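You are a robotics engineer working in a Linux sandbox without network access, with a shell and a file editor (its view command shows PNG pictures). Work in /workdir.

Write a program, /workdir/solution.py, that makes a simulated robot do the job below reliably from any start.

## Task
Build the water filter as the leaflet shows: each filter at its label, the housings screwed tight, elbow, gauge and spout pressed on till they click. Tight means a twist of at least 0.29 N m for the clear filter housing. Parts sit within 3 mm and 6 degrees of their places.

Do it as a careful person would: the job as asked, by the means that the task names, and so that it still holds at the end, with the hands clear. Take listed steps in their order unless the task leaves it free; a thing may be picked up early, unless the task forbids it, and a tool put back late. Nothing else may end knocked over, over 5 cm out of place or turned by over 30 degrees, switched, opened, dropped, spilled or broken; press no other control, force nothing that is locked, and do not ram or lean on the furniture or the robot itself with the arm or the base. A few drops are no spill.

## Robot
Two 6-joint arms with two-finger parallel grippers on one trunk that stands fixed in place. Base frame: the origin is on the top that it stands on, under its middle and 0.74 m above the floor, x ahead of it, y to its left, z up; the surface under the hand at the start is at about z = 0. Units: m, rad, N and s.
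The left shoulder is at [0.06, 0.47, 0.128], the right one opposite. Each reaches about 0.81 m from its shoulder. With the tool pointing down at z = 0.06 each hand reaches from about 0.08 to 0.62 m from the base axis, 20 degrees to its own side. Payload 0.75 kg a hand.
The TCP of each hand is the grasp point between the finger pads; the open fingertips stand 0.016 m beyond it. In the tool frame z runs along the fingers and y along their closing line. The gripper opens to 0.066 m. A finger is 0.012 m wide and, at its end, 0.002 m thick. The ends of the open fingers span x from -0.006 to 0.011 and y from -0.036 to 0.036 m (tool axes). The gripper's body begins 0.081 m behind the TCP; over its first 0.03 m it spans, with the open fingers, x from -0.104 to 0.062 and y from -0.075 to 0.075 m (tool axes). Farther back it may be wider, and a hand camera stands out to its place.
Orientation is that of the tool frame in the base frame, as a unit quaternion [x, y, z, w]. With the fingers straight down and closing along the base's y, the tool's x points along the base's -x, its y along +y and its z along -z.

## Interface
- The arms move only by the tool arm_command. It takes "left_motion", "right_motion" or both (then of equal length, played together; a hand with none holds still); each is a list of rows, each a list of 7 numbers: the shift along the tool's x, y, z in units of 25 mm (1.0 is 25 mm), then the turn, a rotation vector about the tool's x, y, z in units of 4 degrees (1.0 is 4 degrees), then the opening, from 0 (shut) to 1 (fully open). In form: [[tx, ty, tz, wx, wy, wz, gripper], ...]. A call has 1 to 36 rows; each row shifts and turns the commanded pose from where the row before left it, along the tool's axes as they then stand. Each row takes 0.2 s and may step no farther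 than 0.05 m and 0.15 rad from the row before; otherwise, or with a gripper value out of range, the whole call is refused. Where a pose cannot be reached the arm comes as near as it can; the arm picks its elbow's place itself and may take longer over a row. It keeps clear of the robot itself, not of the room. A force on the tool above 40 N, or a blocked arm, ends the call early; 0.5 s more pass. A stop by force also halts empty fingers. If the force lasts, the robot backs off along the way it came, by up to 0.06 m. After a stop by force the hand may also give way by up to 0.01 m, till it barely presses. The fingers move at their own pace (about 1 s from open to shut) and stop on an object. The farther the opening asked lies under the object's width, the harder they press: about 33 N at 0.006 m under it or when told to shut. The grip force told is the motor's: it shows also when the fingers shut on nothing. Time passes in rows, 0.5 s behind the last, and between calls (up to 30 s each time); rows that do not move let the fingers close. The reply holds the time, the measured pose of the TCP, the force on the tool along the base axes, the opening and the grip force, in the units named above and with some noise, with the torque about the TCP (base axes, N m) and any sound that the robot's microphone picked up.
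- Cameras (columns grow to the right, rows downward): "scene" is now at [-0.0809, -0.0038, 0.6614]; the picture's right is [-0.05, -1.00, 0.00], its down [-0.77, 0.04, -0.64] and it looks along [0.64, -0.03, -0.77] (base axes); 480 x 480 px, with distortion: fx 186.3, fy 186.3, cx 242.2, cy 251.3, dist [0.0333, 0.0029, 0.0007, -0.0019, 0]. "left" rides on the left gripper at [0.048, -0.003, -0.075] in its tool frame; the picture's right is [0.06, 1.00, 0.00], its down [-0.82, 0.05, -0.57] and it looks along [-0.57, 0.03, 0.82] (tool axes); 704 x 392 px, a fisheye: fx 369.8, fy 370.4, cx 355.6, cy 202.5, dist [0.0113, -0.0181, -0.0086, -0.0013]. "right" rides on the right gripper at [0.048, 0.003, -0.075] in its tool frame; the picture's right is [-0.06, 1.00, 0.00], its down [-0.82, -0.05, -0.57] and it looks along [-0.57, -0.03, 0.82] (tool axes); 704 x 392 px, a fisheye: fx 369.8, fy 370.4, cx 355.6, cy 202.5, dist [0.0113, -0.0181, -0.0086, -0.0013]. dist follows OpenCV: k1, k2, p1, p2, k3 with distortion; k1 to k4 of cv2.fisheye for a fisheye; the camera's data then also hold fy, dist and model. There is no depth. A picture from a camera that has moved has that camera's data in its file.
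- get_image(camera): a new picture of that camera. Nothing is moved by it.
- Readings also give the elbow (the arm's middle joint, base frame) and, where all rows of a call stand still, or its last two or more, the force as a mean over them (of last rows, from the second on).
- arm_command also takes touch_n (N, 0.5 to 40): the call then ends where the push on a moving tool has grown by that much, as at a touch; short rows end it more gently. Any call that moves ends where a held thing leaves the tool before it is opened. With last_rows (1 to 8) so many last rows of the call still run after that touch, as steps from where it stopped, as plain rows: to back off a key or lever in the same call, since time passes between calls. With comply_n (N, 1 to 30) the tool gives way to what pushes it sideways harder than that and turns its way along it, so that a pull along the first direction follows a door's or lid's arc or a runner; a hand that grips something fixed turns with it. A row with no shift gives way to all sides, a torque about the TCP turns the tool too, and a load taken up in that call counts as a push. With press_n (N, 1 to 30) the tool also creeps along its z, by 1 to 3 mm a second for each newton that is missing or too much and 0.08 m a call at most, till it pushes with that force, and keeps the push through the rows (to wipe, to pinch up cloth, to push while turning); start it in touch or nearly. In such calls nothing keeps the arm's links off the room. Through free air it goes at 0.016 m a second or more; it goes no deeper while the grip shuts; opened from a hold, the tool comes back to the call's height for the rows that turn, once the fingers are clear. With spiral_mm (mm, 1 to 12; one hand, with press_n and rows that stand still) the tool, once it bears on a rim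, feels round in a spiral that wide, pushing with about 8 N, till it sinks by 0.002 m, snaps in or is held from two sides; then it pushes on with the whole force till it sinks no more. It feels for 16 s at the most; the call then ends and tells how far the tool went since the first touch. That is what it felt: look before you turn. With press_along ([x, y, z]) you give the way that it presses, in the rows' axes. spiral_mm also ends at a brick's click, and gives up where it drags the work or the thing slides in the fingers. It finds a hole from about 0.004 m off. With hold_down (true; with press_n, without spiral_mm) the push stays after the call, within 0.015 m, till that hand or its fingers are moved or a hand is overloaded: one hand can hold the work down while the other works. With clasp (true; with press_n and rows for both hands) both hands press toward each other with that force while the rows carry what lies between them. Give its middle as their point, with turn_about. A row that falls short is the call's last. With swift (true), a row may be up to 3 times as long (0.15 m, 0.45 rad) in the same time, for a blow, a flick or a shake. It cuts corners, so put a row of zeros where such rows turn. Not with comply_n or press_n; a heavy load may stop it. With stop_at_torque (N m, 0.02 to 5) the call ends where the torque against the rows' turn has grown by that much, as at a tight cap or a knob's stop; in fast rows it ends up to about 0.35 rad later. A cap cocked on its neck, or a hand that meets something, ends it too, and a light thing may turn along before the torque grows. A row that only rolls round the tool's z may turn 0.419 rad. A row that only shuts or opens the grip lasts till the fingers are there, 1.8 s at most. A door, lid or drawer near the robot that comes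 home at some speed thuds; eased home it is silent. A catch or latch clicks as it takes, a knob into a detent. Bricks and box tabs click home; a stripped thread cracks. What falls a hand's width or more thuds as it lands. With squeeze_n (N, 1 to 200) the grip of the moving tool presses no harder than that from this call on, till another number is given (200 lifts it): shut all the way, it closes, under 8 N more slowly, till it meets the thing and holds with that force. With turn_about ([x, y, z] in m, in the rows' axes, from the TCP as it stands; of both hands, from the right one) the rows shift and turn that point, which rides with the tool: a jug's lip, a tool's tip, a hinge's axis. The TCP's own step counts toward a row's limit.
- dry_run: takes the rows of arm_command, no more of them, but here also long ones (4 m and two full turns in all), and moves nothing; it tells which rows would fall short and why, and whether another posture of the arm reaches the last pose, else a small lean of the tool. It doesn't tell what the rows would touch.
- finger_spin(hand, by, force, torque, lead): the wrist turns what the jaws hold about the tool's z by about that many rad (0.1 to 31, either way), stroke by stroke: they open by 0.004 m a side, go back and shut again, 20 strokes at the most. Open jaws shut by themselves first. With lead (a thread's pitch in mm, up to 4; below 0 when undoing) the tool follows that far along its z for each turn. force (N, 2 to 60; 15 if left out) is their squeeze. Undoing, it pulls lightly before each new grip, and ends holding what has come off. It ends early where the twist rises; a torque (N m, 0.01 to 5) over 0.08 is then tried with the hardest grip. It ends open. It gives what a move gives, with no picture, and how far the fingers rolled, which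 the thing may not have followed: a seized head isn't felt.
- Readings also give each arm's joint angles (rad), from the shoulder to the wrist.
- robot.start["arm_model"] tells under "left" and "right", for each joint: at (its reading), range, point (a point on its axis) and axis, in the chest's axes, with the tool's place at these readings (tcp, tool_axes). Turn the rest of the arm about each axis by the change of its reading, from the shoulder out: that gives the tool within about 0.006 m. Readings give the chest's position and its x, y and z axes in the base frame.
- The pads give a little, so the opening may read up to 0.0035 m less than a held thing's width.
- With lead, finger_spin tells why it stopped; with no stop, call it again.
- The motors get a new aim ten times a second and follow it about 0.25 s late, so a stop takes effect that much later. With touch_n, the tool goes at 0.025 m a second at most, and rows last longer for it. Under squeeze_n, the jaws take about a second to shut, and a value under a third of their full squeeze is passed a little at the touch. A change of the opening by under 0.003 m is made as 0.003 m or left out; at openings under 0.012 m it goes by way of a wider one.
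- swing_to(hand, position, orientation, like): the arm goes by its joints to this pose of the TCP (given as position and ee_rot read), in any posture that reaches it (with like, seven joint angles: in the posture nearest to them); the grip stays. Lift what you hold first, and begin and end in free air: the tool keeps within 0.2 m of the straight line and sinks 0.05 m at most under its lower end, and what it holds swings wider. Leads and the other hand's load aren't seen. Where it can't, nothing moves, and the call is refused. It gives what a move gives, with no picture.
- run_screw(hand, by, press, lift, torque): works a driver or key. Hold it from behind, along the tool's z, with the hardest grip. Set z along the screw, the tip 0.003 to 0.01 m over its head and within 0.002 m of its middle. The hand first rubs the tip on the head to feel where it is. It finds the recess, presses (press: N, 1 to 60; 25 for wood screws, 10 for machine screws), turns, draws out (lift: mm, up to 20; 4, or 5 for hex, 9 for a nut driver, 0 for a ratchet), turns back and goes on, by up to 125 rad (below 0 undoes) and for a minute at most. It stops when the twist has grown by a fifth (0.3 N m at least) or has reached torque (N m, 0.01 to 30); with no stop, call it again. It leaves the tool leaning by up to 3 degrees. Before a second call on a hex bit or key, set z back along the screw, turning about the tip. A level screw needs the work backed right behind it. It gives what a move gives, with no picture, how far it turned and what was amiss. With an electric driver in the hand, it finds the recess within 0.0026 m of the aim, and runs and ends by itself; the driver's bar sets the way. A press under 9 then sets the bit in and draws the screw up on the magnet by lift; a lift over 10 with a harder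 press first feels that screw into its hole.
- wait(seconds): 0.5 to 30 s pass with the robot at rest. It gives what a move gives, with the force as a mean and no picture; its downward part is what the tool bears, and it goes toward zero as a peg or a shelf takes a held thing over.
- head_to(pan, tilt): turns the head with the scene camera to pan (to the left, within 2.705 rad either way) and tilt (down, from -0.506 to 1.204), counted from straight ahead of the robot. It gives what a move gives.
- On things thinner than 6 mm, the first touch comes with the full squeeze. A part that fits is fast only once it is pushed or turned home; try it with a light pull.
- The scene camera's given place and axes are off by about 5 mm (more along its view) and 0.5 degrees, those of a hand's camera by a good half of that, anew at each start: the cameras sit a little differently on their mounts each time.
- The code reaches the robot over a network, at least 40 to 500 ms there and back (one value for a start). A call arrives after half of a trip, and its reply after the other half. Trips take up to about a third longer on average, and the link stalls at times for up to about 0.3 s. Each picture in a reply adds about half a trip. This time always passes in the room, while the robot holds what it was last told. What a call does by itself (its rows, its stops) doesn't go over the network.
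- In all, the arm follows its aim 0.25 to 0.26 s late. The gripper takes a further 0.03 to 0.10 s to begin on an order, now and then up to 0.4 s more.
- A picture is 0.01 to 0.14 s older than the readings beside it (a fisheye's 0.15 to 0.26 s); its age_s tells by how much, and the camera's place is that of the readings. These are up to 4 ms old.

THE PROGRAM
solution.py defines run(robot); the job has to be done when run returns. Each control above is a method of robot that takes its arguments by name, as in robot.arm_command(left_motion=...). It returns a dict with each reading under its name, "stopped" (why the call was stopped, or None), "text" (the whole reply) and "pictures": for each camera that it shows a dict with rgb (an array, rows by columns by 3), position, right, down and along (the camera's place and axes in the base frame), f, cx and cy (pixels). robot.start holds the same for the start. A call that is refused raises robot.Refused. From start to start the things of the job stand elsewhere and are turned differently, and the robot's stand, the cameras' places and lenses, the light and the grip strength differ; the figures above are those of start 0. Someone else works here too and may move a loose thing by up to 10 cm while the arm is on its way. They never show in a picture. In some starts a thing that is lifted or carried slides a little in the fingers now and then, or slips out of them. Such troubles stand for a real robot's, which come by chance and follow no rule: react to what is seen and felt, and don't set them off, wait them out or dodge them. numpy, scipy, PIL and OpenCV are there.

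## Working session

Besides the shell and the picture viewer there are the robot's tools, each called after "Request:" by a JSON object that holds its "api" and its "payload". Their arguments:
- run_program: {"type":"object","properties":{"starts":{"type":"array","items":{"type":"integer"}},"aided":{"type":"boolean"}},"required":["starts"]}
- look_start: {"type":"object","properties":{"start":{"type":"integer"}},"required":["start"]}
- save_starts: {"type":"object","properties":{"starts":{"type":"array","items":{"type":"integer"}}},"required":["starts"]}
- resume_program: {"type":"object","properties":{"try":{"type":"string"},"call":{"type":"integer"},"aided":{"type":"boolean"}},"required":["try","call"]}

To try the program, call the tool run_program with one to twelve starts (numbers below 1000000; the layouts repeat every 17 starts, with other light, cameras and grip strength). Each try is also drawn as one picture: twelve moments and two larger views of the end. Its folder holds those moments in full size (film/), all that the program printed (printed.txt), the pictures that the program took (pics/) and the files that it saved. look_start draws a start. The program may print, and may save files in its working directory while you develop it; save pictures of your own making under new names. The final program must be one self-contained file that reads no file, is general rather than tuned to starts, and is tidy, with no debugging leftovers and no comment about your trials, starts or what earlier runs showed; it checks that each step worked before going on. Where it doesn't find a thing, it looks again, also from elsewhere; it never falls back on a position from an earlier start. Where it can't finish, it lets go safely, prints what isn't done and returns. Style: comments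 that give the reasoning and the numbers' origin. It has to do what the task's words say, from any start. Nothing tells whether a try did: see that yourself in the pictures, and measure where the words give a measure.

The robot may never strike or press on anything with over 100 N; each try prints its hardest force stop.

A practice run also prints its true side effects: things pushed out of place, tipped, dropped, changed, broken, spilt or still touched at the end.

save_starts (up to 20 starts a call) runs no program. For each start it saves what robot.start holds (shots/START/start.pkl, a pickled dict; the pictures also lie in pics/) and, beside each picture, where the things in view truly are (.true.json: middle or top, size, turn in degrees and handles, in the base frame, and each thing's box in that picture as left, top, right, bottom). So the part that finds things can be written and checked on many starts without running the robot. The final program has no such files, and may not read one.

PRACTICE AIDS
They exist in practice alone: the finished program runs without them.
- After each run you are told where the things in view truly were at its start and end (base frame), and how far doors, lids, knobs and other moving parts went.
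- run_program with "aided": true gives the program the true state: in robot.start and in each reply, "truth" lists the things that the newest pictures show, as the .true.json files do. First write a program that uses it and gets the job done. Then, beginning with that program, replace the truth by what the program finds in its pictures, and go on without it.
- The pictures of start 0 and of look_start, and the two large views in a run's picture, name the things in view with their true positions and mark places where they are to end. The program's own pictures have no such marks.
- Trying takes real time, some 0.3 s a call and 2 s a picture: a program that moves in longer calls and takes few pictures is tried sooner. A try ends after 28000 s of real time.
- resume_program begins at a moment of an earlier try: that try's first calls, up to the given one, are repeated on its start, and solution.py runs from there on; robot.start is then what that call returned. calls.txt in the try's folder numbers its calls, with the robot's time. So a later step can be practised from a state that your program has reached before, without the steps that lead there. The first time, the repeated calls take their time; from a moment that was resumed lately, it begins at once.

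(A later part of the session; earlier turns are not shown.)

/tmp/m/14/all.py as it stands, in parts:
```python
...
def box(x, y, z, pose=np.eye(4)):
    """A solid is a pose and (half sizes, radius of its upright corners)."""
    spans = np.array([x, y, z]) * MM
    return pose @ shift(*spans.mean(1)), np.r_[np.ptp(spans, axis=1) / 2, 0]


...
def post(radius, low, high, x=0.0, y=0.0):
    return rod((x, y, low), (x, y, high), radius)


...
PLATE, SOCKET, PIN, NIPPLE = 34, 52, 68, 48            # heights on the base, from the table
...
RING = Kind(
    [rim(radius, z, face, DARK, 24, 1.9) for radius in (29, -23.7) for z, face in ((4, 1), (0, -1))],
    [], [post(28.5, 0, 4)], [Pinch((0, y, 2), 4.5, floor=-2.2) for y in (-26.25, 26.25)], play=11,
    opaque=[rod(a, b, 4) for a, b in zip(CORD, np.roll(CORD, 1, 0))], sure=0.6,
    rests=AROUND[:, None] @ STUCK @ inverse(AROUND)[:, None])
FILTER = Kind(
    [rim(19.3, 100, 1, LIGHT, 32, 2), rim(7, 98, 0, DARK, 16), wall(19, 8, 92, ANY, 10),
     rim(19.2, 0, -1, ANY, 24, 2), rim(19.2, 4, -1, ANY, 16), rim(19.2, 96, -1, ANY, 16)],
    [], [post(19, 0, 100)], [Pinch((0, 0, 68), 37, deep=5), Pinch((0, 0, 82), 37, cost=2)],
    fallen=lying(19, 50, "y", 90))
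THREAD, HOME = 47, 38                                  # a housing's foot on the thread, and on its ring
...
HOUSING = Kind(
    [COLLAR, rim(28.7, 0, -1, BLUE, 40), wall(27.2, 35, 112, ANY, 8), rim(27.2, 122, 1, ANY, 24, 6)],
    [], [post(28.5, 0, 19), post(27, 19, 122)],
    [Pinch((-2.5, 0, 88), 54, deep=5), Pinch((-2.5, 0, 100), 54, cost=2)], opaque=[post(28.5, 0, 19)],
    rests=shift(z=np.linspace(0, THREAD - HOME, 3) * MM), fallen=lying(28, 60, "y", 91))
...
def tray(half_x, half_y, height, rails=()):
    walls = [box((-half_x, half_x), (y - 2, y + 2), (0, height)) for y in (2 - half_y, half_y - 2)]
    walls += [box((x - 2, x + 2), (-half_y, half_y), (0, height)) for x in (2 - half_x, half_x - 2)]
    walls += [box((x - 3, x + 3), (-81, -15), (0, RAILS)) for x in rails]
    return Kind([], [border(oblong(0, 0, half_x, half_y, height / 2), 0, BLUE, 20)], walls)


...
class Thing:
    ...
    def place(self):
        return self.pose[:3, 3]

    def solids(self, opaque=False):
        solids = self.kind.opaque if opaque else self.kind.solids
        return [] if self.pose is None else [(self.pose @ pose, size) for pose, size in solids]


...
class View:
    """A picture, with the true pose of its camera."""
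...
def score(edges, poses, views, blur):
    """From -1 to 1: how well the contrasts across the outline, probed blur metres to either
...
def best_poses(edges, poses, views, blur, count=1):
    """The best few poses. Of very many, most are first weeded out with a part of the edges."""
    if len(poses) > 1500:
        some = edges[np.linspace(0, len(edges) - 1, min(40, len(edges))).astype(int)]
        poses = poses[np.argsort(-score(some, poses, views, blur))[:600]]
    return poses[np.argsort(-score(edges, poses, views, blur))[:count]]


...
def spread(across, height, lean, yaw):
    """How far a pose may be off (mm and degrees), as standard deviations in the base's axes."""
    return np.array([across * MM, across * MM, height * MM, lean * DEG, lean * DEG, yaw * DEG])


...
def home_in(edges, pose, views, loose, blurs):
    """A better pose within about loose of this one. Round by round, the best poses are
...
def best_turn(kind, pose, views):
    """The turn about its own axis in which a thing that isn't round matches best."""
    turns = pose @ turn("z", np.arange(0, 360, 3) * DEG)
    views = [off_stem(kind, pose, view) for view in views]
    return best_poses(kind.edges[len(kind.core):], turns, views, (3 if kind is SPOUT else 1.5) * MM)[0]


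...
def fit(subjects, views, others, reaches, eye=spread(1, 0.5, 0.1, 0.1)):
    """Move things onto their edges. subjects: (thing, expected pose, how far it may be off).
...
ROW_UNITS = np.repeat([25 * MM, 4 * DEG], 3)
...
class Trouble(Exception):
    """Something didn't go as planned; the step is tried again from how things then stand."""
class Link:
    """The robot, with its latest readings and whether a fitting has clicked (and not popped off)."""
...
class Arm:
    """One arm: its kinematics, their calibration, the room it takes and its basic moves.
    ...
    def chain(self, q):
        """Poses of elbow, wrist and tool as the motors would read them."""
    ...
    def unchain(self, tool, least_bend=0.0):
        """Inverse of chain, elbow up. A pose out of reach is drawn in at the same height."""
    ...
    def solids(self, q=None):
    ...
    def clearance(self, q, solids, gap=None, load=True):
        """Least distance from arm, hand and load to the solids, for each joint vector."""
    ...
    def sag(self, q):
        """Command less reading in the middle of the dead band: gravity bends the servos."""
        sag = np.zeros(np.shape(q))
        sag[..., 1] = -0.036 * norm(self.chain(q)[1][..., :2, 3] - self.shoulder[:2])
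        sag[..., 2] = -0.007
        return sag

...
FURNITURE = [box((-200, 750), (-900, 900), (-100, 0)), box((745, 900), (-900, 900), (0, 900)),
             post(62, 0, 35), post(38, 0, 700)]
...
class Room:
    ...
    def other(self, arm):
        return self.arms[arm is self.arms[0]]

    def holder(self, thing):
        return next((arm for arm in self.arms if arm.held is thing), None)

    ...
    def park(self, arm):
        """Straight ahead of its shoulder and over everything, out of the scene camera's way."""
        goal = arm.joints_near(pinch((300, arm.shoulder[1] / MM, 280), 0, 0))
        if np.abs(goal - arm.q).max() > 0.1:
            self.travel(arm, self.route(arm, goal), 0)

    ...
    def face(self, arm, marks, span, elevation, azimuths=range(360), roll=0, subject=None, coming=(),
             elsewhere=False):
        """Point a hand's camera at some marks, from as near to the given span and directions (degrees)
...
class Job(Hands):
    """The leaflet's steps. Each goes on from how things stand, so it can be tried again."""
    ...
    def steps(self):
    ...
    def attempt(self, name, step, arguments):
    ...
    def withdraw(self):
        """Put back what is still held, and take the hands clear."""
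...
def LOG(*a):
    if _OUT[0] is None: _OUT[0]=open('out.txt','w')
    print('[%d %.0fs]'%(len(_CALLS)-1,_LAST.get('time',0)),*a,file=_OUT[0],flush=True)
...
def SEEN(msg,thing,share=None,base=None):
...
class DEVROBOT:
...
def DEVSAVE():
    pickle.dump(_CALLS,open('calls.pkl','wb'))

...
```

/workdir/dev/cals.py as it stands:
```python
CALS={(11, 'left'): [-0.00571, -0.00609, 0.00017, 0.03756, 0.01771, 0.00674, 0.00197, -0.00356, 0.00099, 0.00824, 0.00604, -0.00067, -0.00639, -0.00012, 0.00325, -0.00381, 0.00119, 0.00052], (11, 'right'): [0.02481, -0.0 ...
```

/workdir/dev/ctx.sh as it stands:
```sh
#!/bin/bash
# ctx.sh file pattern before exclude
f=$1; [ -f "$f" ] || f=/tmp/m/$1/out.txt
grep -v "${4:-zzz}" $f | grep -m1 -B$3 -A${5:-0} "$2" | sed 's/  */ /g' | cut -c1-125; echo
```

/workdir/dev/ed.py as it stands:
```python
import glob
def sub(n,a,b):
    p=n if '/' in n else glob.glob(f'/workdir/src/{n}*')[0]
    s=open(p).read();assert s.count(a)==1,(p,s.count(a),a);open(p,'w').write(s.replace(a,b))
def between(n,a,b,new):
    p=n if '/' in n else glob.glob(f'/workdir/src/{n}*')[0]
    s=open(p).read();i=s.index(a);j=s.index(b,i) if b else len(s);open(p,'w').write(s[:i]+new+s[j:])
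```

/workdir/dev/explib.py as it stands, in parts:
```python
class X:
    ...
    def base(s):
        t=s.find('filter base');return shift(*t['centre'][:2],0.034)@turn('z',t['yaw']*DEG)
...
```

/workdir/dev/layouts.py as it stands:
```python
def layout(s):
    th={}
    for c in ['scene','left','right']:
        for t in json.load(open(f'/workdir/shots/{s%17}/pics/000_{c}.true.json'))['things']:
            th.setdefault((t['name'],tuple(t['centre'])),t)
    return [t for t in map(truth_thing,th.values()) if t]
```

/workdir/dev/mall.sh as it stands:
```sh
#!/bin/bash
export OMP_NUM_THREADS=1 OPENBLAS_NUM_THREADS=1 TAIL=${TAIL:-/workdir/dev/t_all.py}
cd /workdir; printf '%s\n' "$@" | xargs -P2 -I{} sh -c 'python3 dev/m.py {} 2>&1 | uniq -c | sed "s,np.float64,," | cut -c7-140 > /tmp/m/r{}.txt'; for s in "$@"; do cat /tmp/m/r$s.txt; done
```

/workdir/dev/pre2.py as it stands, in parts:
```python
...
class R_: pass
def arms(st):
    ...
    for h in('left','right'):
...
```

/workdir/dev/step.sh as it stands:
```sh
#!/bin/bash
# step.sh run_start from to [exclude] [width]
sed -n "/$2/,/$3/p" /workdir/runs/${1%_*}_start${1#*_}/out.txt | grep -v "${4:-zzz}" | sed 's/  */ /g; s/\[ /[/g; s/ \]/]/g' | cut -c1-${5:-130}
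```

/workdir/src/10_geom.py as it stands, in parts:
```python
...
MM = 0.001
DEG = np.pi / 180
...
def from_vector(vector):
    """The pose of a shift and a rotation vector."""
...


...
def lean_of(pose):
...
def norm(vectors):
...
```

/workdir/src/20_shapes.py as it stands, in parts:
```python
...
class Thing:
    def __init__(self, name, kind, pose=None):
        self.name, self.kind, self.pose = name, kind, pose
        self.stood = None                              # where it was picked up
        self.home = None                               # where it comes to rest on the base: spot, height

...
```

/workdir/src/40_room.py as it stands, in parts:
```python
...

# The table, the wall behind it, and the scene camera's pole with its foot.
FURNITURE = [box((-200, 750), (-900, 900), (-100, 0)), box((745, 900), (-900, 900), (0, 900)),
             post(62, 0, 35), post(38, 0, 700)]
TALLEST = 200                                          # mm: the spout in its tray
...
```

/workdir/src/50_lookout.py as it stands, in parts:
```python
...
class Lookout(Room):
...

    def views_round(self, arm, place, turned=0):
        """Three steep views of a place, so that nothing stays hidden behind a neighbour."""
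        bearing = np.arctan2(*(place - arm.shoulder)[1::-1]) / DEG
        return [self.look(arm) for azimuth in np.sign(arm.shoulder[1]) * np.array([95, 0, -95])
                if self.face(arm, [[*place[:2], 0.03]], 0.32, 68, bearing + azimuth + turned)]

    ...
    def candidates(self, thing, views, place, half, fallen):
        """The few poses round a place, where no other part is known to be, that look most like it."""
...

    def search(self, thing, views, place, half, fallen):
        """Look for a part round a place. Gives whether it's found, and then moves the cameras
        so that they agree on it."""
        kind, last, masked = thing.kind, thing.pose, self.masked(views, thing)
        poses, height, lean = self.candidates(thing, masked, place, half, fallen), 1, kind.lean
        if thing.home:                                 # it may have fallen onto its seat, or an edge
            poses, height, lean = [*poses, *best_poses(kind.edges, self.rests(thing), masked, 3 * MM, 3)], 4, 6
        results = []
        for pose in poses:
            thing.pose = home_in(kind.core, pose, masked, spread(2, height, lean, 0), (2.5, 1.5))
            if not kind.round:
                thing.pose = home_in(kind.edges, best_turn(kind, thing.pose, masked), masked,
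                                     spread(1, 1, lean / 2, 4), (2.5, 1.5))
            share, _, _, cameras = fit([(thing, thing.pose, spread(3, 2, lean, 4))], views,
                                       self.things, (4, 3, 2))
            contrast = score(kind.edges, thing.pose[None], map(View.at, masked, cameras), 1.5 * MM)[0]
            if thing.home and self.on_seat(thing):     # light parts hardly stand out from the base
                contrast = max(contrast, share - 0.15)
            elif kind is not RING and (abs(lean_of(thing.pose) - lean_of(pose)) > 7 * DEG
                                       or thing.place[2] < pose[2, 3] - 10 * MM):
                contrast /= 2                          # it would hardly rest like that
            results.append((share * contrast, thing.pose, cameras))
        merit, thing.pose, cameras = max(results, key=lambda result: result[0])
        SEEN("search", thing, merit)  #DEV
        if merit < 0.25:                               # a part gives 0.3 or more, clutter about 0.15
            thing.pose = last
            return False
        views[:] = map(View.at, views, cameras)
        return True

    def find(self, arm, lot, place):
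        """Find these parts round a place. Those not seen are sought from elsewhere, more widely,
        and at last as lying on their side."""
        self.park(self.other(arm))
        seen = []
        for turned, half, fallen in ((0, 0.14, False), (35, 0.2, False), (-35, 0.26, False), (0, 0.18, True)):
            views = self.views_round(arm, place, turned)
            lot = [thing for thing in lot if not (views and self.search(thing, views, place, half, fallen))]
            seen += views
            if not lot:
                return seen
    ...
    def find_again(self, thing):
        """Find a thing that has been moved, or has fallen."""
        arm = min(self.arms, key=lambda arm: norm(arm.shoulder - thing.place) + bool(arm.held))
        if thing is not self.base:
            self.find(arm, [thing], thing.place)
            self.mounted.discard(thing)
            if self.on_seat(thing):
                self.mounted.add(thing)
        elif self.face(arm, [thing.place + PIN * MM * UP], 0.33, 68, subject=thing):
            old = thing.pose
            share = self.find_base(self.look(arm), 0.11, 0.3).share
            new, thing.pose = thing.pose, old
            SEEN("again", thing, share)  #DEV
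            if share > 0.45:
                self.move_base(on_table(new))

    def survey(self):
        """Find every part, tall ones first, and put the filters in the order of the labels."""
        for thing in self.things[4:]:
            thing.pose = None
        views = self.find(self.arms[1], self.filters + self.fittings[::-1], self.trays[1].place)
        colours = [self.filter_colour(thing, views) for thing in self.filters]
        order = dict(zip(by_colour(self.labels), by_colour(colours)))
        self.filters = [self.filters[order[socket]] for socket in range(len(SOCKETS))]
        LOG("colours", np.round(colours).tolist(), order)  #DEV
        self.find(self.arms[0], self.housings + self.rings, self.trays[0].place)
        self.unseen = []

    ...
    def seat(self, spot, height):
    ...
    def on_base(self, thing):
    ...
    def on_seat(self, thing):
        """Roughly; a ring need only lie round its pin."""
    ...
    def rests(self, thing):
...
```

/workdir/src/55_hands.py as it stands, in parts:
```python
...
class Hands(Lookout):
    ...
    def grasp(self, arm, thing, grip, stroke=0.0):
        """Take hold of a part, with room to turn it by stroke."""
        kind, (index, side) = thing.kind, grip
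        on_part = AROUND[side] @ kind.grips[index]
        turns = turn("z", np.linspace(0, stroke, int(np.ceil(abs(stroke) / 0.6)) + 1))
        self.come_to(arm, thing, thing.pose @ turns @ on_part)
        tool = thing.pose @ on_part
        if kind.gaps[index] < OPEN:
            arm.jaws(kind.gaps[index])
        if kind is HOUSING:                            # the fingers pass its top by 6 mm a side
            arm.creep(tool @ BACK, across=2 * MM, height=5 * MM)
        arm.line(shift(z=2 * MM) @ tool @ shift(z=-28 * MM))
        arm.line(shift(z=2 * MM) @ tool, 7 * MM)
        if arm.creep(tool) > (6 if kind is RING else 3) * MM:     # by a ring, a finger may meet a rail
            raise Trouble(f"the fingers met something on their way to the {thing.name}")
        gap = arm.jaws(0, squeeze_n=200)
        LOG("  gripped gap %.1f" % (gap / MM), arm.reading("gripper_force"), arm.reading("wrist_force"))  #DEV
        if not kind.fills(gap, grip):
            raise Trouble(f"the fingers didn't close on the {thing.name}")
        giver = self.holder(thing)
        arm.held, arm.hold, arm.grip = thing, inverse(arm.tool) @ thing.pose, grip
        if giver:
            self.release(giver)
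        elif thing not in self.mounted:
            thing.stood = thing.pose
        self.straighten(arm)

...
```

```bash
cd /workdir && dev/step.sh 031_74 "STEP gauge 0" "END" "register\|creep\|ease\|face\|press\|neck" 150 | head -90; python3 - <<'E'
import pickle,numpy as np
C=pickle.load(open('/workdir/runs/031_start74/calls.pkl','rb'));last=None
for i,c in enumerate(C):
    for t in c[2].get('truth',[]) if isinstance(c[2],dict) else []:
        if 'gauge' in t['name']:
            k=(t['centre'],t['yaw'],t['tilt'])
            if k!=last and i>560: print(i,c[0],k)
            last=k
E
```

```text
[609 936s] STEP gauge 0
[609 936s] plan gauge right grip 0 13 turn 19 RELAY [200. 40. 0.] [inf inf inf inf 7.5 inf inf inf 7.5 inf inf inf 7.5 inf]
[611 942s] inspect 1 gauge 0.84 at [359.8 -365.5 7.4] lean 0.6 yaw -87.8 ERR [-2.3 -0.5 3.4] 0.2
[617 949s] gripped gap 38.3 33.2 [1.6 1.4 0.4]
[618 951s] >> arm_command {} ['stopped in row 4 (right hand): the held thing left the tool; the commanded pose is now the measured one'] 
[618 951s] TROUBLE the right arm stopped in row 4 (right hand): the held thing left the tool; the commanded pose is now the measured one
[618 951s] STEP gauge 1
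[629 979s] search gauge 0.61 at [426.1 145.5 27.2] lean 14.0 yaw 31.4 ERR [67. 509.5 23.2] 122.4
[629 979s] plan turn gauge left grip 3 19 stroke -30 of -166 [25.1 inf]
[633 990s] inspect 2 onbase gauge 0.28 at [-167.7 -26.2 25.8] lean 12.9 yaw 167.2 ERR [-408.2 -303.5 21.8] 124.2
[635 996s] inspect 3 onbase gauge 0.24 at [-176.4 -23. 25.] lean 20.0 yaw 171.6 ERR [-417. -300.3 21.] 128.6
[637 1002s] inspect 3 onbase gauge 0.29 at [-176.5 -24.2 25.3] lean 22.8 yaw 172.2 ERR [-417.1 -301.5 21.3] 129.2
[637 1002s] TROUBLE the gauge isn't where it should be
[637 1002s] STEP gauge 2
[644 1019s] search gauge 0.14 at [391.6 36.8 35.5] lean 4.9 yaw 80.3 ERR [32.5 400.7 31.5] 171.2
[650 1033s] search gauge 0.10 at [546.7 30.4 -1.2] lean 6.4 yaw 131.6 ERR [187.6 394.4 -5.2] -137.4
[656 1045s] search gauge 0.15 at [393. 43.1 46.] lean 6.9 yaw -61.3 ERR [33.9 407.1 42.] 29.7
[662 1059s] search gauge 0.06 at [382.2 -10.9 -9.4] lean 3.1 yaw 78.7 ERR [23.1 353. -13.4] 169.7
[662 1059s] TROUBLE the gauge wasn't found
[662 1059s] STEP gauge 3
[662 1059s] plan turn gauge left grip 3 19 stroke -30 of -166 [26.9 inf]
[666 1070s] inspect 2 onbase gauge 0.31 at [-173.3 -26.6 23.1] lean 14.8 yaw 171.4 ERR [-413.9 -303.9 19.1] 128.4
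[668 1076s] inspect 3 onbase gauge 0.36 at [-175.5 -23.5 24.8] lean 23.3 yaw 172.2 ERR [-416. -300.8 20.8] 129.2
[670 1082s] inspect 3 onbase gauge 0.42 at [-171.5 -23.7 23.3] lean 27.7 yaw 162.8 ERR [-412.1 -300.9 19.3] 119.8
[670 1082s] TROUBLE the gauge isn't where it should be
[670 1082s] STEP gauge 4
[677 1100s] search gauge 0.12 at [382. 38.8 36.8] lean 5.6 yaw 29.3 ERR [22.9 402.8 32.8] 120.3
[683 1113s] search gauge 0.12 at [298.7 67.6 35.1] lean 1.0 yaw 173.0 ERR [-60.4 431.6 31.1] -96.0
[689 1126s] search gauge 0.10 at [299.3 29.7 36.5] lean 3.1 yaw -156.0 ERR [-59.8 393.6 32.5] -65.0
[695 1143s] search gauge 0.12 at [375. 27.8 35.7] lean 6.2 yaw 80.4 ERR [15.9 391.8 31.7] 171.4
[695 1143s] TROUBLE the gauge wasn't found
[695 1143s] STEP gauge 5
[695 1143s] plan turn gauge left grip 3 19 stroke -30 of -165 [28.9 inf]
[699 1154s] inspect 2 onbase gauge 0.38 at [-171.6 -29.3 28.1] lean 16.3 yaw 160.9 ERR [-412.1 -306.6 24.1] 117.9
[701 1159s] inspect 3 onbase gauge 0.43 at [-175.1 -21.3 39.2] lean 17.8 yaw 167.7 ERR [-415.6 -298.6 35.2] 124.7
[703 1164s] inspect 3 onbase gauge 0.42 at [-170.3 -14.6 35.5] lean 30.1 yaw 174.0 ERR [-410.8 -291.9 31.5] 131.0
[703 1164s] TROUBLE the gauge isn't where it should be
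[703 1164s] STEP gauge 6
[710 1179s] search gauge 0.08 at [409.7 40.8 28.6] lean 13.5 yaw 114.7 ERR [50.6 404.7 24.6] -154.3
[716 1190s] search gauge 0.10 at [342.7 -22.2 40.8] lean 5.7 yaw 93.5 ERR [-16.4 341.7 36.8] -175.5
[722 1204s] search gauge 0.16 at [396.4 277.8 5.4] lean 1.6 yaw -153.5 ERR [37.3 641.8 1.4] -62.5
[728 1219s] search gauge 0.13 at [413.4 -34.2 4.4] lean 4.8 yaw 62.5 ERR [54.3 329.8 0.4] 153.5
[728 1219s] TROUBLE the gauge wasn't found
[728 1219s] STEP gauge 7
[728 1219s] plan turn gauge left grip 9 18 stroke -30 of -165 [29.7 inf]
[732 1230s] inspect 2 onbase gauge 0.39 at [-169.3 -27. 26.] lean 22.7 yaw 162.9 ERR [-409.8 -304.3 22.] 119.9
[734 1234s] inspect 3 onbase gauge 0.42 at [-170.8 -28.9 27.1] lean 21.4 yaw 167.5 ERR [-411.3 -306.2 23.1] 124.5
[736 1241s] inspect 3 onbase gauge 0.49 at [-183.9 -23.8 27.9] lean 33.5 yaw 170.6 ERR [-424.4 -301.1 23.9] 127.6
[746 1253s] gripped gap 0.0 26.3 [-3.1 1.8 -0.4]
[746 1253s] TROUBLE the fingers didn't close on the gauge
[746 1253s] STEP gauge 8
[749 1258s] plan turn gauge left grip 6 19 stroke -60 of -171 [14.7 inf]
[753 1266s] inspect 2 onbase gauge 0.48 at [-180.3 -28.6 26.6] lean 30.8 yaw 172.0 ERR [-420.9 -305.9 22.6] 129.0
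[758 1274s] gripped gap 0.0 25.1 [2. -1.2 2.1]
[758 1274s] TROUBLE the fingers didn't close on the gauge
[758 1274s] STEP gauge 9
[761 1279s] plan turn gauge left grip 6 19 stroke -60 of -172 [14.1 inf]
[765 1282s] inspect 2 onbase gauge 0.44 at [-178.9 -27.6 24.8] lean 30.9 yaw 173.6 ERR [-419.5 -304.9 20.8] 130.6
[767 1287s] inspect 3 onbase gauge 0.37 at [-182.1 -28.1 23.2] lean 29.4 yaw 166.5 ERR [-422.6 -305.4 19.2] 123.5
[769 1292s] inspect 3 onbase gauge 0.35 at [-185.1 -34.4 24.7] lean 30.5 yaw 167.2 ERR [-425.6 -311.7 20.7] 124.2
[769 1292s] TROUBLE the gauge isn't where it should be
[769 1292s] FAILED gauge
[771 1300s] STEP spout 0
[771 1300s] plan spout right grip 0 -13 turn 0 [inf 1.7]
[772 1306s] >> arm_command {} ['stopped in row 21 (right hand): the force on the tool passed its limit at 51 N (the readings are from after the stop);
[772 1306s] TROUBLE the right arm stopped in row 21 (right hand): the force on the tool passed its limit at 51 N (the readings are from after the stop
[772 1306s] STEP spout 1
[772 1306s] plan spout right grip 0 -12 turn 0 [inf 1.7]
[773 1307s] >> arm_command {} ['stopped in row 4 (right hand): the force on the tool passed its limit at 47 N (the readings are from after the stop); 
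[773 1307s] TROUBLE the right arm stopped in row 4 (right hand): the force on the tool passed its limit at 47 N (the readings are from after the stop)
[773 1307s] STEP spout 2
[773 1307s] plan spout right grip 0 -8 turn 0 [inf 2.2]
[775 1311s] inspect 1 spout 0.68 at [454.3 -369. 5.] lean 4.4 yaw 98.1 ERR [2.3 -2. 0.3] -2.0 tilt 5
[780 1318s] gripped gap 7.9 32.9 [-4.7 -1.7 -0.1]
[786 1332s] detour [-0.2 -0.3 0. 0. 0. 0.] 0
[787 1338s] >> arm_command {} ["left hand out of reach, approached as far as the arm can: row 21 (row 21: the arm would meet the robot's body; short b
[787 1338s] TROUBLE the left arm fell short
[787 1338s] STEP spout 3
[788 1340s] plan spout right grip 0 -8 turn 0 [6.6 2.6]
[788 1340s] detour [-0.2 -0.3 0. 0. 0. 0.] 0
[794 1350s] inspect 3 onbase spout 0.76 at [174.5 0.8 76.6] lean 1.3 yaw 2.4 ERR [2.8 -2.3 -0.1] 0.4 tilt 2
[801 1359s] inspect 3 onbase spout 0.69 at [170.2 0.8 50.2] lean 0.7 yaw -0.3 ERR [0.9 -0.8 0.1] 0.7 tilt 1
[801 1359s] station 52 miss [0.4 -0.6 -1.8]
[808 1368s] inspect 3 onbase spout 0.73 at [170.7 0. 35.9] lean 0.4 yaw -0.8 ERR [0.6 0.2 0.4] -0.8
[814 1378s] >> arm_command {} ['heard: snap'] 
[822 1387s] inspect 3 onbase spout 0.74 at [170.7 0.3 34.2] lean 0.3 yaw -0.2 ERR [1.3 -0.3 0.7] -0.2
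[824 1397s] END 1
617 arm_command ([0.354, -0.364, 0.022], -88.0, 0)
618 arm_command ([0.352, -0.363, 0.022], -91.0, 0)
772 arm_command ([0.351, -0.363, 0.022], -91.0, 0)
781 arm_command ([0.353, -0.363, 0.022], -90.0, 0)
782 arm_command ([0.351, -0.363, 0.022], -91.0, 0)
```

```bash
cd /workdir && export OMP_NUM_THREADS=1 OPENBLAS_NUM_THREADS=1; dev/step.sh 031_74 "^.780 " "^.794" "creep\|register" 330; cat > /tmp/x.py <<'E'
exec(open('/workdir/dev/pre2.py').read());np.set_printoptions(precision=2)
C=pickle.load(open('runs/031_start74/calls.pkl','rb'));r=R_();r.start=C[0][2];L=Link(r);A={h:Arm(L,h) for h in('left','right')};a=A['left']
for i,(n,ar,rep,_) in enumerate(C[:793]):
    if i>784 and 'left_motion' in ar:
        P=a.chain(a.q+a.sag(a.q))[-1];S=[]
        for row in ar['left_motion']: P=P@from_vector(np.array(row[:6])*ROW_UNITS);S.append(P)
        S=np.array(S);q=a.unchain(S)
        if i==787: print((a.clearance(q,FURNITURE[2:])/MM).round(),(a.clearance(q,A['right'].solids())/MM).round(),(S[18:23,:3,3]/MM).round(),sep='\n')
        L.state.update(rep);print(i,len(S),P[:3,3]/MM,a.chain(a.q+a.sag(a.q))[-1][:3,3]/MM)
    L.state.update(rep)
E
python3 /tmp/x.py; cat runs/02[0-35]*/out.txt runs/031_start6*/out.txt | grep " inspect" | grep -v ring | sed 's/.*inspect [0-9] \(onbase \)\?\([a-z]*\) \([0-9.]*\).*lean \([0-9.]*\).*/\4 \2 \3/' | sort -rn | head -24 | tr '\n' ';'
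```

```text
[780 1318s] gripped gap 7.9 32.9 [-4.7 -1.7 -0.1]
[782 1321s] face left [280. 32. 1.] cost 0.3
[786 1332s] detour [-0.2 -0.3 0. 0. 0. 0.] 0
[786 1332s] face left [340. 20. 1.6] cost 6.0
[787 1338s] >> arm_command {} ["left hand out of reach, approached as far as the arm can: row 21 (row 21: the arm would meet the robot's body; short by 0.031 m and 0.017 rad)"] 
[787 1338s] TROUBLE the left arm fell short
[787 1338s] STEP spout 3
[788 1340s] plan spout right grip 0 -8 turn 0 [6.6 2.6]
[788 1340s] detour [-0.2 -0.3 0. 0. 0. 0.] 0
[788 1340s] face left [280. 32. 1.] cost 0.3
[792 1347s] face left [260. 32. 1.] cost 7.0
[40. 40. 40. 40. 40. 40. 40. 40. 40. 40. 40. 40. 40. 40. 40. 40. 40. 33. 26. 28. 38. 40. 40. 40. 40. 40. 40. 40.]
[40. 40. 40. 40. 40. 40. 40. 40. 40. 40. 40. 40. 40. 40. 40. 40. 40. 40. 40. 40. 40. 40. 40. 40. 40. 40. 40. 40.]
[[-38.  82. 443.]
 [-49.  72. 425.]
 [-65.  61. 401.]
 [-80.  45. 372.]
 [-93.  27. 343.]]
787 28 [-106.      6.23  273.33] [-45.47  71.53 424.9 ]
789 22 [171.02  37.87 217.03] [172.7   36.23 223.  ]
29.2 spout 0.59;28.8 spout 0.60;24.1 spout 0.30;23.3 spout 0.00;22.0 filter 0.57;20.0 elbow 0.21;19.9 elbow 0.18;17.2 spout 0.41;13.4 elbow 0.67;12.8 spout 0.38;12.3 spout 0.49;12.1 spout 0.39;10.9 elbow 0.34;10.6 spout 0.68;10.3 elbow 0.39;10.2 filter 0.77;9.9 elbow 0.49;9.7 filter 0.78;9.7 filter 0.71;9.5 filter 0.76;9.5 filter 0.68;9.3 filter 0.62;9.2 elbow 0.57;8.9 filter 0.73;
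```

```bash
cd /workdir && for s in 62 67; do dev/step.sh 031_$s "STEP spout" "END" "creep\|register\|ease\|neck" 150; done; dev/ctx.sh runs/031_start64/out.txt "TROUBLE" 2 "creep\|register\|face" 6 | cut -c1-150; dev/ctx.sh runs/031_start65/out.txt "TROUBLE" 2 "creep\|register\|face" 5 | cut -c1-150
```

```text
[626 1063s] STEP spout 0
[626 1063s] plan spout right grip 0 -12 turn 0 [inf 1.6]
[629 1074s] inspect 1 spout 0.86 at [427.2 -362.6 4.5] lean 3.3 yaw 91.8 ERR [1.4 0.5 -0.5] 2.0 tilt 4
[634 1082s] gripped gap 7.9 33.3 [4.4 2.8 -0.6]
[636 1084s] face left [260. 32. 1.] cost 0.4
[641 1099s] face left [340. 32. 1.] cost 0.8
[643 1104s] inspect 3 onbase spout 0.77 at [174.3 -3.6 74.3] lean 2.0 yaw -1.3 ERR [3.4 -5.4 -0.4] 0.7 tilt 2
[651 1113s] face left [260. 32. 1.] cost 0.8
[653 1118s] inspect 3 onbase spout 0.77 at [170.4 -1. 52.6] lean 0.2 yaw -0.7 ERR [0.6 -0.9 -0.9] 0.3
[653 1118s] station 52 miss [-0.7 -0.8 0.7]
[659 1124s] face left [340. 32. 1.] cost 0.9
[661 1130s] inspect 3 onbase spout 0.79 at [170.1 0.4 52.3] lean 0.3 yaw -0.0 ERR [0.7 -2.5 -0.8] 1.0 tilt 1
[661 1130s] station 52 miss [0.4 0.1 0.3]
[665 1154s] >> arm_command {'spiral_mm': 3, 'press_n': 5, 'press_along': [0.8314516569431477, -0.0064896512282203766, 0.5555592016999003]} ['the right
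[665 1154s] spiral [-2. 1.3 -11.4] [-4.4 -4. 6.8] sup 6.5
[672 1159s] face left [260. 32. 1.] cost 0.9
[674 1164s] inspect 3 onbase spout 0.77 at [171.1 -0.8 37.4] lean 2.4 yaw -7.1 ERR [3.6 -3.9 -1.3] 0.9 tilt 2
[678 1169s] face left [340. 32. 1.] cost 0.9
[680 1174s] inspect 3 onbase spout 0.78 at [170.9 -0.1 38.4] lean 1.7 yaw -1.2 ERR [-2.3 -4.1 -0.3] 0.8 tilt 2
[681 1177s] press 6 [-0.2 -1.1 -2.2] [-1.5 4.1 4.8]
[682 1178s] press 9 [0.1 -0.9 -2.7] [-0.2 1. 11.4]
[683 1180s] press 12 [0.4 -0.8 -3.] [-1.4 0.9 16.8]
[684 1181s] press 15 [0.8 -0.6 -3.3] [-3.4 -0.5 19.2]
[685 1183s] >> arm_command {} ['heard: snap'] 
[685 1183s] press 18 [-0.9 1.2 -5.] [-6.6 -0.8 21.7]
[691 1189s] face left [260. 32. 1.] cost 0.9
[693 1194s] inspect 3 onbase spout 0.74 at [170. 0.2 34.6] lean 0.5 yaw -1.9 ERR [0.2 -0.6 1.1] 2.1
[695 1204s] END 0
[747 1051s] STEP spout 0
[747 1051s] plan spout right grip 0 -13 turn 23 [inf 3.9]
[749 1060s] inspect 1 spout 0.79 at [446.7 -379.9 3.1] lean 3.3 yaw 96.7 ERR [-0.8 -3.2 -1.3] 1.6 tilt 3
[758 1070s] gripped gap 7.9 32.8 [-4.1 -2.6 0.]
[760 1073s] face left [280. 32. 1.] cost 0.4
[765 1086s] face left [0. 20. 1.] cost 1.7
[767 1091s] inspect 3 onbase spout 0.68 at [170.2 -0.2 74.9] lean 0.8 yaw -16.5 ERR [1.5 -2.7 -0.2] -0.5 tilt 1
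[776 1100s] face left [280. 32. 1.] cost 0.8
[778 1105s] inspect 3 onbase spout 0.65 at [171.2 -0.4 50.8] lean 0.1 yaw -17.5 ERR [1.7 -2.6 -2.3] -2.5 tilt 1
[778 1105s] station 52 miss [0.9 -0.9 -1.2]
[786 1113s] face left [0. 20. 1.] cost 1.7
[788 1118s] inspect 3 onbase spout 0.61 at [168.9 -0.2 54.7] lean 0.6 yaw -13.0 ERR [1.2 -2.8 -2.4] -1.0 tilt 1
[788 1118s] station 52 miss [-1.1 0.4 2.7]
[797 1126s] face left [280. 32. 1.] cost 0.8
[799 1131s] inspect 3 onbase spout 0.67 at [170.9 1.4 53.5] lean 0.0 yaw -15.4 ERR [1. 0.3 -1.] -0.4
[799 1131s] station 52 miss [1.5 0.8 1.5]
[805 1137s] face left [0. 20. 1.] cost 1.7
[807 1142s] inspect 3 onbase spout 0.71 at [171. 0.9 38.3] lean 0.7 yaw -15.5 ERR [1.6 -3.6 -0.7] -0.5 tilt 1
[812 1149s] face left [280. 32. 1.] cost 0.8
[814 1154s] inspect 3 onbase spout 0.76 at [170.9 0.7 35.8] lean 5.7 yaw -16.1 ERR [0.2 0.9 0.1] -0.1 tilt 5
[814 1154s] plan turn spout right grip 0 -13 stroke 16 of 16 [6. 3.6]
[814 1154s] face left [280. 32. 1.] cost 0.2
[818 1159s] face left [0. 20. 1.] cost 1.7
[820 1164s] inspect 3 onbase spout 0.78 at [170.9 0.3 36.] lean 5.6 yaw -16.1 ERR [0.2 0.5 0.3] -0.1 tilt 5
[827 1174s] gripped gap 7.9 33.0 [2.5 2.2 0.8]
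[831 1177s] face left [280. 32. 1.] cost 0.8
[833 1182s] inspect 3 onbase spout 0.71 at [170.6 0. 36.3] lean 2.6 yaw 0.6 ERR [1.9 0.6 0.6] -0.4 tilt 2
[835 1185s] press 6 [-0.4 0.1 0.] [7.6 7.4 4.7]
[836 1186s] press 9 [-0.8 0.4 -0.8] [14. 11.9 12.5]
[837 1188s] press 12 [-0.9 0.4 -0.9] [7. 7.8 13.1]
[838 1189s] press 15 [-1. 0.4 -1.] [3.4 5.8 16.2]
[839 1190s] press 18 [-1.4 0.3 -1.] [5.4 8.1 19.2]
[840 1192s] press 21 [-1.2 0.3 -1.2] [-0.9 4.8 22.5]
[841 1193s] >> arm_command {} ['heard: snap'] 
[841 1193s] press 24 [0.9 1.1 -5.4] [19.1 16.2 26.2]
[847 1199s] face left [0. 20. 1.] cost 1.7
[849 1204s] inspect 3 onbase spout 0.80 at [170.5 0.3 33.9] lean 0.9 yaw 2.7 ERR [0.4 1.5 0.4] -1.3
[851 1214s] END 0
[322 392s] gripped gap 53.6 30.6 [0.2 0.1 6.8]
[325 398s] >> arm_command {} ['stopped in row 5 (left hand): the held thing left the tool; the commanded pose is now the meas
[325 398s] TROUBLE the left arm stopped in row 5 (left hand): the held thing left the tool; the commanded pose is now the mea
[325 398s] STEP housing 1 1
[336 421s] search housing 0.55 at [324.4 411.8 5.1] lean 0.4 ERR [-1.9 1.3 1.1]
[336 421s] plan housing left grip 0 14 turn 3 [0.3 inf]
[338 424s] inspect 1 housing 0.70 at [323.4 412.9 5.4] lean 0.4 ERR [-3. 2.3 1.4]
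[343 429s] gripped gap 54.0 31.6 [ 3.9 -1.4 1.8]
[348 439s] inspect 2 onbase housing 0.83 at [-90. -0.9 181.2] lean 0.7 ERR [ 0. -0.9 0.2] tilt 1

[567 859s] plan elbow right grip 4 0 turn 19 RELAY [200. 60. 0.] [inf inf inf inf 7.7 inf inf inf 7.6 inf inf inf 7.6 inf]
[569 865s] inspect 1 elbow 0.24 at [ 275.1 -377.5 9.6] lean 1.2 yaw -95.4 ERR [ -6.7 -43.8 5.6] -7.0
[569 865s] TROUBLE the elbow isn't where it should be
[569 865s] STEP elbow 1
[576 884s] search elbow 0.44 at [ 282.5 -333.7 4.8] lean 1.6 yaw -86.9 ERR [0.8 0. 0.8] 1.5
[576 884s] plan elbow right grip 12 0 turn 19 RELAY [240. 0. 0.] [inf inf inf inf 8.3 inf inf inf 8.2 inf inf inf 8.3 inf]
[578 890s] inspect 1 elbow 0.62 at [ 282.9 -333.7 4.3] lean 1.2 yaw -87.2 ERR [1.1 0. 0.3] 1.2
[583 897s] gripped gap 35.1 29.8 [1.7 0. 6.7]
```

```bash
cd /workdir && export OMP_NUM_THREADS=1 OPENBLAS_NUM_THREADS=1; python3 - <<'E'
exec(open('dev/ed.py').read())
between('50','    def search(self, thing','        elif self.face(arm, [thing.place + PIN','''    def search(self, thing, views, place, half, fallen):
        """Look for a part round a place. Gives whether it's found, and then moves the cameras
        so that they agree on it."""
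        kind, last, masked = thing.kind, thing.pose, self.masked(views, thing)
        poses = self.candidates(thing, masked, place, half, fallen)
        height, lean = (4, 6) if thing.misses else (1, kind.lean)      # it may have fallen onto an edge
        by_seat = thing.misses and norm(self.seat(*thing.home)[:2, 3] - place[:2]) < 0.06
        if by_seat:
            poses += list(best_poses(kind.edges, self.rests(thing), masked, 3 * MM, 3))
        results = []
        for pose in poses:
            thing.pose = home_in(kind.core, pose, masked, spread(2, height, lean, 0), (2.5, 1.5))
            if not kind.round:
                thing.pose = home_in(kind.edges, best_turn(kind, thing.pose, masked), masked,
                                     spread(1, 1, lean / 2, 4), (2.5, 1.5))
            share, _, _, cameras = fit([(thing, thing.pose, spread(3, 2, lean, 4))], views,
                                       self.things, (4, 3, 2))
            contrast = score(kind.edges, thing.pose[None], map(View.at, masked, cameras), 1.5 * MM)[0]
            if by_seat and self.on_seat(thing):        # light parts hardly stand out from the base
                contrast = max(contrast, share - 0.15)
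            if kind is not RING and (abs(lean_of(thing.pose) - lean_of(pose)) > 7 * DEG
                                     or thing.place[2] < pose[2, 3] - 10 * MM):
                contrast /= 2                          # it would hardly rest like that
            if len(thing.misses) > 1 and norm(thing.place - thing.misses[-1]) < 0.02:
                contrast /= 2                          # the last search's find didn't bear a close look
            results.append((share * contrast, thing.pose, cameras))
        merit, thing.pose, cameras = max(results, key=lambda result: result[0])
        SEEN("search", thing, merit)  #DEV
        if merit < 0.25:                               # a part gives 0.3 or more, clutter about 0.15
            thing.pose = last
            return False
        views[:] = map(View.at, views, cameras)
        return True

    def free_arm(self, place):
        return min(self.arms, key=lambda arm: norm(arm.shoulder - place) + bool(arm.held))

    def find(self, lot, place, or_place):
        """Find these parts round a place. Those not seen are sought more widely from other sides,
        round the other place, and at last as lying on their side. Gives the views."""
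        seen = []
        for middle, turned, half, fallen in ((place, 0, 0.14, False), (place, 35, 0.2, False),
                                             (or_place, -35, 0.26, False), (place, 0, 0.18, True)):
            views = self.views_round(middle, turned)
            lot = [thing for thing in lot if not (views and self.search(thing, views, middle, half, fallen))]
            seen += views
            if not lot:
                return seen
        raise Trouble(f"the {lot[0].name} wasn't found")

    def find_again(self, thing):
        """Find a thing that has been moved, or has fallen: where it was first missed, or picked up."""
        if thing is not self.base:
            thing.misses.append(thing.place)
            self.find([thing], thing.misses[0], thing.misses[0] if thing.stood is None else thing.stood[:3, 3])
            self.mounted.discard(thing)
            if self.on_seat(thing):
                self.mounted.add(thing)
''')
sub('50',"elif self.face(arm, [thing.place + PIN","elif self.face(self.free_arm(thing.place), [thing.place + PIN")
sub('50','''    def views_round(self, arm, place, turned=0):
        """Three steep views of a place, so that nothing stays hidden behind a neighbour."""
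''','''    def views_round(self, place, turned):
        """Three steep views of a place, so that nothing stays hidden behind a neighbour."""
        arm = self.free_arm(place)
        self.park(self.other(arm))
''')
sub('50','''        views = self.find(self.arms[1], self.filters + self.fittings[::-1], self.trays[1].place)
''','''        left, right = (tray.place for tray in self.trays)
        views = self.find(self.filters + self.fittings[::-1], right, right)
''')
sub('50',"self.find(self.arms[0], self.housings + self.rings, self.trays[0].place)","self.find(self.housings + self.rings, left, left)")
sub('20','''        self.home = None  ''','''        self.misses = []                               # where it has been missed since then
        self.home = None  ''')
sub('55','''        giver = self.holder(thing)
''','''        giver, thing.misses = self.holder(thing), []
''')
sub('40','''# The table, the wall behind it, and the scene camera's pole with its foot.''','''# The table, the wall behind it, the scene camera's pole with its foot, and the robot's body behind that.''')
sub('40',"post(38, 0, 700)]","post(38, 0, 700), box((-250, -10), (-70, 70), (0, 700))]")
E
sed -n '/def find_again/,/def filter_colour/p' src/50_lookout.py | head -30
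cat > dev/t_lost.py <<'E'
def run(robot):
    job=Job(DEVROBOT(robot));fails=0
    try:
        for k,step in enumerate(job.steps()):
            if k>2 and not step[0].startswith(PARTS): continue
            if k>2:
                t,spot=step[2];t.home=spot,{FILTER:SOCKET,HOUSING:HOME}.get(t.kind,PLATE);t.stood=t.pose;t.pose=job.seat(spot,80);job.astray.add(t)
            if not job.attempt(*step): LOG('FAILED',step[0]);break
            if k>2:
                p=job.on_base(t)
                try: job.find_again(t);LOG('SEATED',t in job.mounted)
                except Trouble as e: LOG('SEATED no',e)
                t.pose=job.base.pose@p;job.mounted.add(t)
        job.withdraw();LOG('END',fails)
    except Exception: LOG(traceback.format_exc())
    finally: DEVSAVE()
PARTS=('ring 1','filter 1','housing 1','elbow','gauge','spout')
E
TAIL=/workdir/dev/t_lost.py dev/mall.sh 6 3; grep -h "search\|SEATED\|TROUB\|Error" /tmp/m/6/out.txt | cut -c1-100 | sed 's/  */ /g; s/lean.*//'
```

```text
    def find_again(self, thing):
        """Find a thing that has been moved, or has fallen: where it was first missed, or picked up."""
        if thing is not self.base:
            thing.misses.append(thing.place)
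            self.find([thing], thing.misses[0], thing.misses[0] if thing.stood is None else thing.stood[:3, 3])
            self.mounted.discard(thing)
            if self.on_seat(thing):
                self.mounted.add(thing)
        elif self.face(self.free_arm(thing.place), [thing.place + PIN * MM * UP], 0.33, 68, subject=thing):
            old = thing.pose
            share = self.find_base(self.look(arm), 0.11, 0.3).share
            new, thing.pose = thing.pose, old
            SEEN("again", thing, share)  #DEV
            if share > 0.45:
                self.move_base(on_table(new))

    def survey(self):
        """Find every part, tall ones first, and put the filters in the order of the labels."""
        for thing in self.things[4:]:
            thing.pose = None
        left, right = (tray.place for tray in self.trays)
        views = self.find(self.filters + self.fittings[::-1], right, right)
        colours = [self.filter_colour(thing, views) for thing in self.filters]
        order = dict(zip(by_colour(self.labels), by_colour(colours)))
        self.filters = [self.filters[order[socket]] for socket in range(len(SOCKETS))]
        LOG("colours", np.round(colours).tolist(), order)  #DEV
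        self.find(self.housings + self.rings, left, left)
        self.unseen = []

    def filter_colour(self, thing, views):
1 6 BAD ['ring', 'carbon', 'ring', 'resin', 'housing', 'housing'] sim 940s cpu 63s calls 518 pics 172 real 86s ((0.0037), 'base')
2 elbow: the elbow isn't where it should be
1 spout: the spout isn't where it should be
1 3 BAD ['ring', 'carbon', 'ring', 'resin', 'housing', 'housing'] sim 1090s cpu 75s calls 534 pics 179 real 100s ((0.002), 'base')
[35 77s] search filter 0.85 at [ 476.6 -264.4 3.9] 
[35 77s] search filter 0.83 at [ 289.9 -241.6 2.2] 
[35 77s] search filter 0.70 at [ 369.9 -246.8 2.4] 
[35 77s] search spout 0.38 at [ 450. -364.4 3.1] 
[35 77s] search gauge 0.64 at [ 358.4 -362.6 1.7] 
[35 77s] search elbow 0.47 at [ 293.2 -371.1 2.5] 
[42 97s] search housing 0.66 at [363.5 393.8 6.5] 
[42 97s] search housing 0.66 at [453.2 394.2 5.4] 
[42 97s] search housing 0.61 at [273.6 392.5 5.3] 
[42 97s] search ring 0.88 at [364.2 298.5 10.3] 
[42 97s] search ring 0.88 at [273.5 297.3 9.9] 
[42 97s] search ring 0.88 at [455.1 299.2 9. ] 
[48 111s] search ring 0.20 at [386. 66.5 30.8] 
[54 121s] search ring 0.22 at [385.6 65.9 32.8] 
[60 135s] search ring 0.88 at [364.4 298.4 10.4] 
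[111 210s] search ring 0.77 at [382.7 69.6 34.9] 
[111 210s] SEATED True
[117 220s] search filter 0.07 at [236.8 -8.3 36.6] 
[123 231s] search filter 0.07 at [260.9 -56.7 37.7] 
[130 248s] search filter 0.79 at [ 369.3 -245.6 4.7] 
[163 302s] search filter 0.68 at [382.6 70.4 52.3] 
[163 302s] SEATED True
[169 313s] search housing 0.08 at [267.2 -59.6 40.5] 
[175 324s] search housing 0.07 at [384.6 68.1 50.5] 
[181 338s] search housing 0.67 at [363. 394. 5.9] 
[261 485s] search housing 0.39 at [382.5 69.2 36.5] 
[261 485s] SEATED True
[267 495s] search elbow 0.09 at [354.3 0.1 41. ] 
[273 505s] search elbow 0.22 at [400.7 27.5 43.6] 
[280 522s] search elbow 0.53 at [ 293.6 -371.1 4.1] 
[339 617s] search elbow 0.38 at [450.6 115.1 33.4] 
[339 617s] SEATED True
[345 630s] search gauge 0.05 at [404.2 54.1 35.2] 
[351 643s] search gauge 0.09 at [459.7 344.5 -7.8] 
[358 660s] search gauge 0.64 at [ 358.1 -362.3 3.2] 
[416 761s] search gauge 0.77 at [414.8 150.2 32.7] 
[416 761s] SEATED True
[423 777s] search spout 0.11 at [241.2 -48.3 40.1] 
[429 789s] search spout 0.15 at [232.7 49.3 4.1] 
[435 806s] search spout 0.36 at [ 449.3 -362.1 4.3] 
[516 933s] search spout 0.52 at [ 202.8 -118.6 32.8] 
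[516 933s] SEATED True
```

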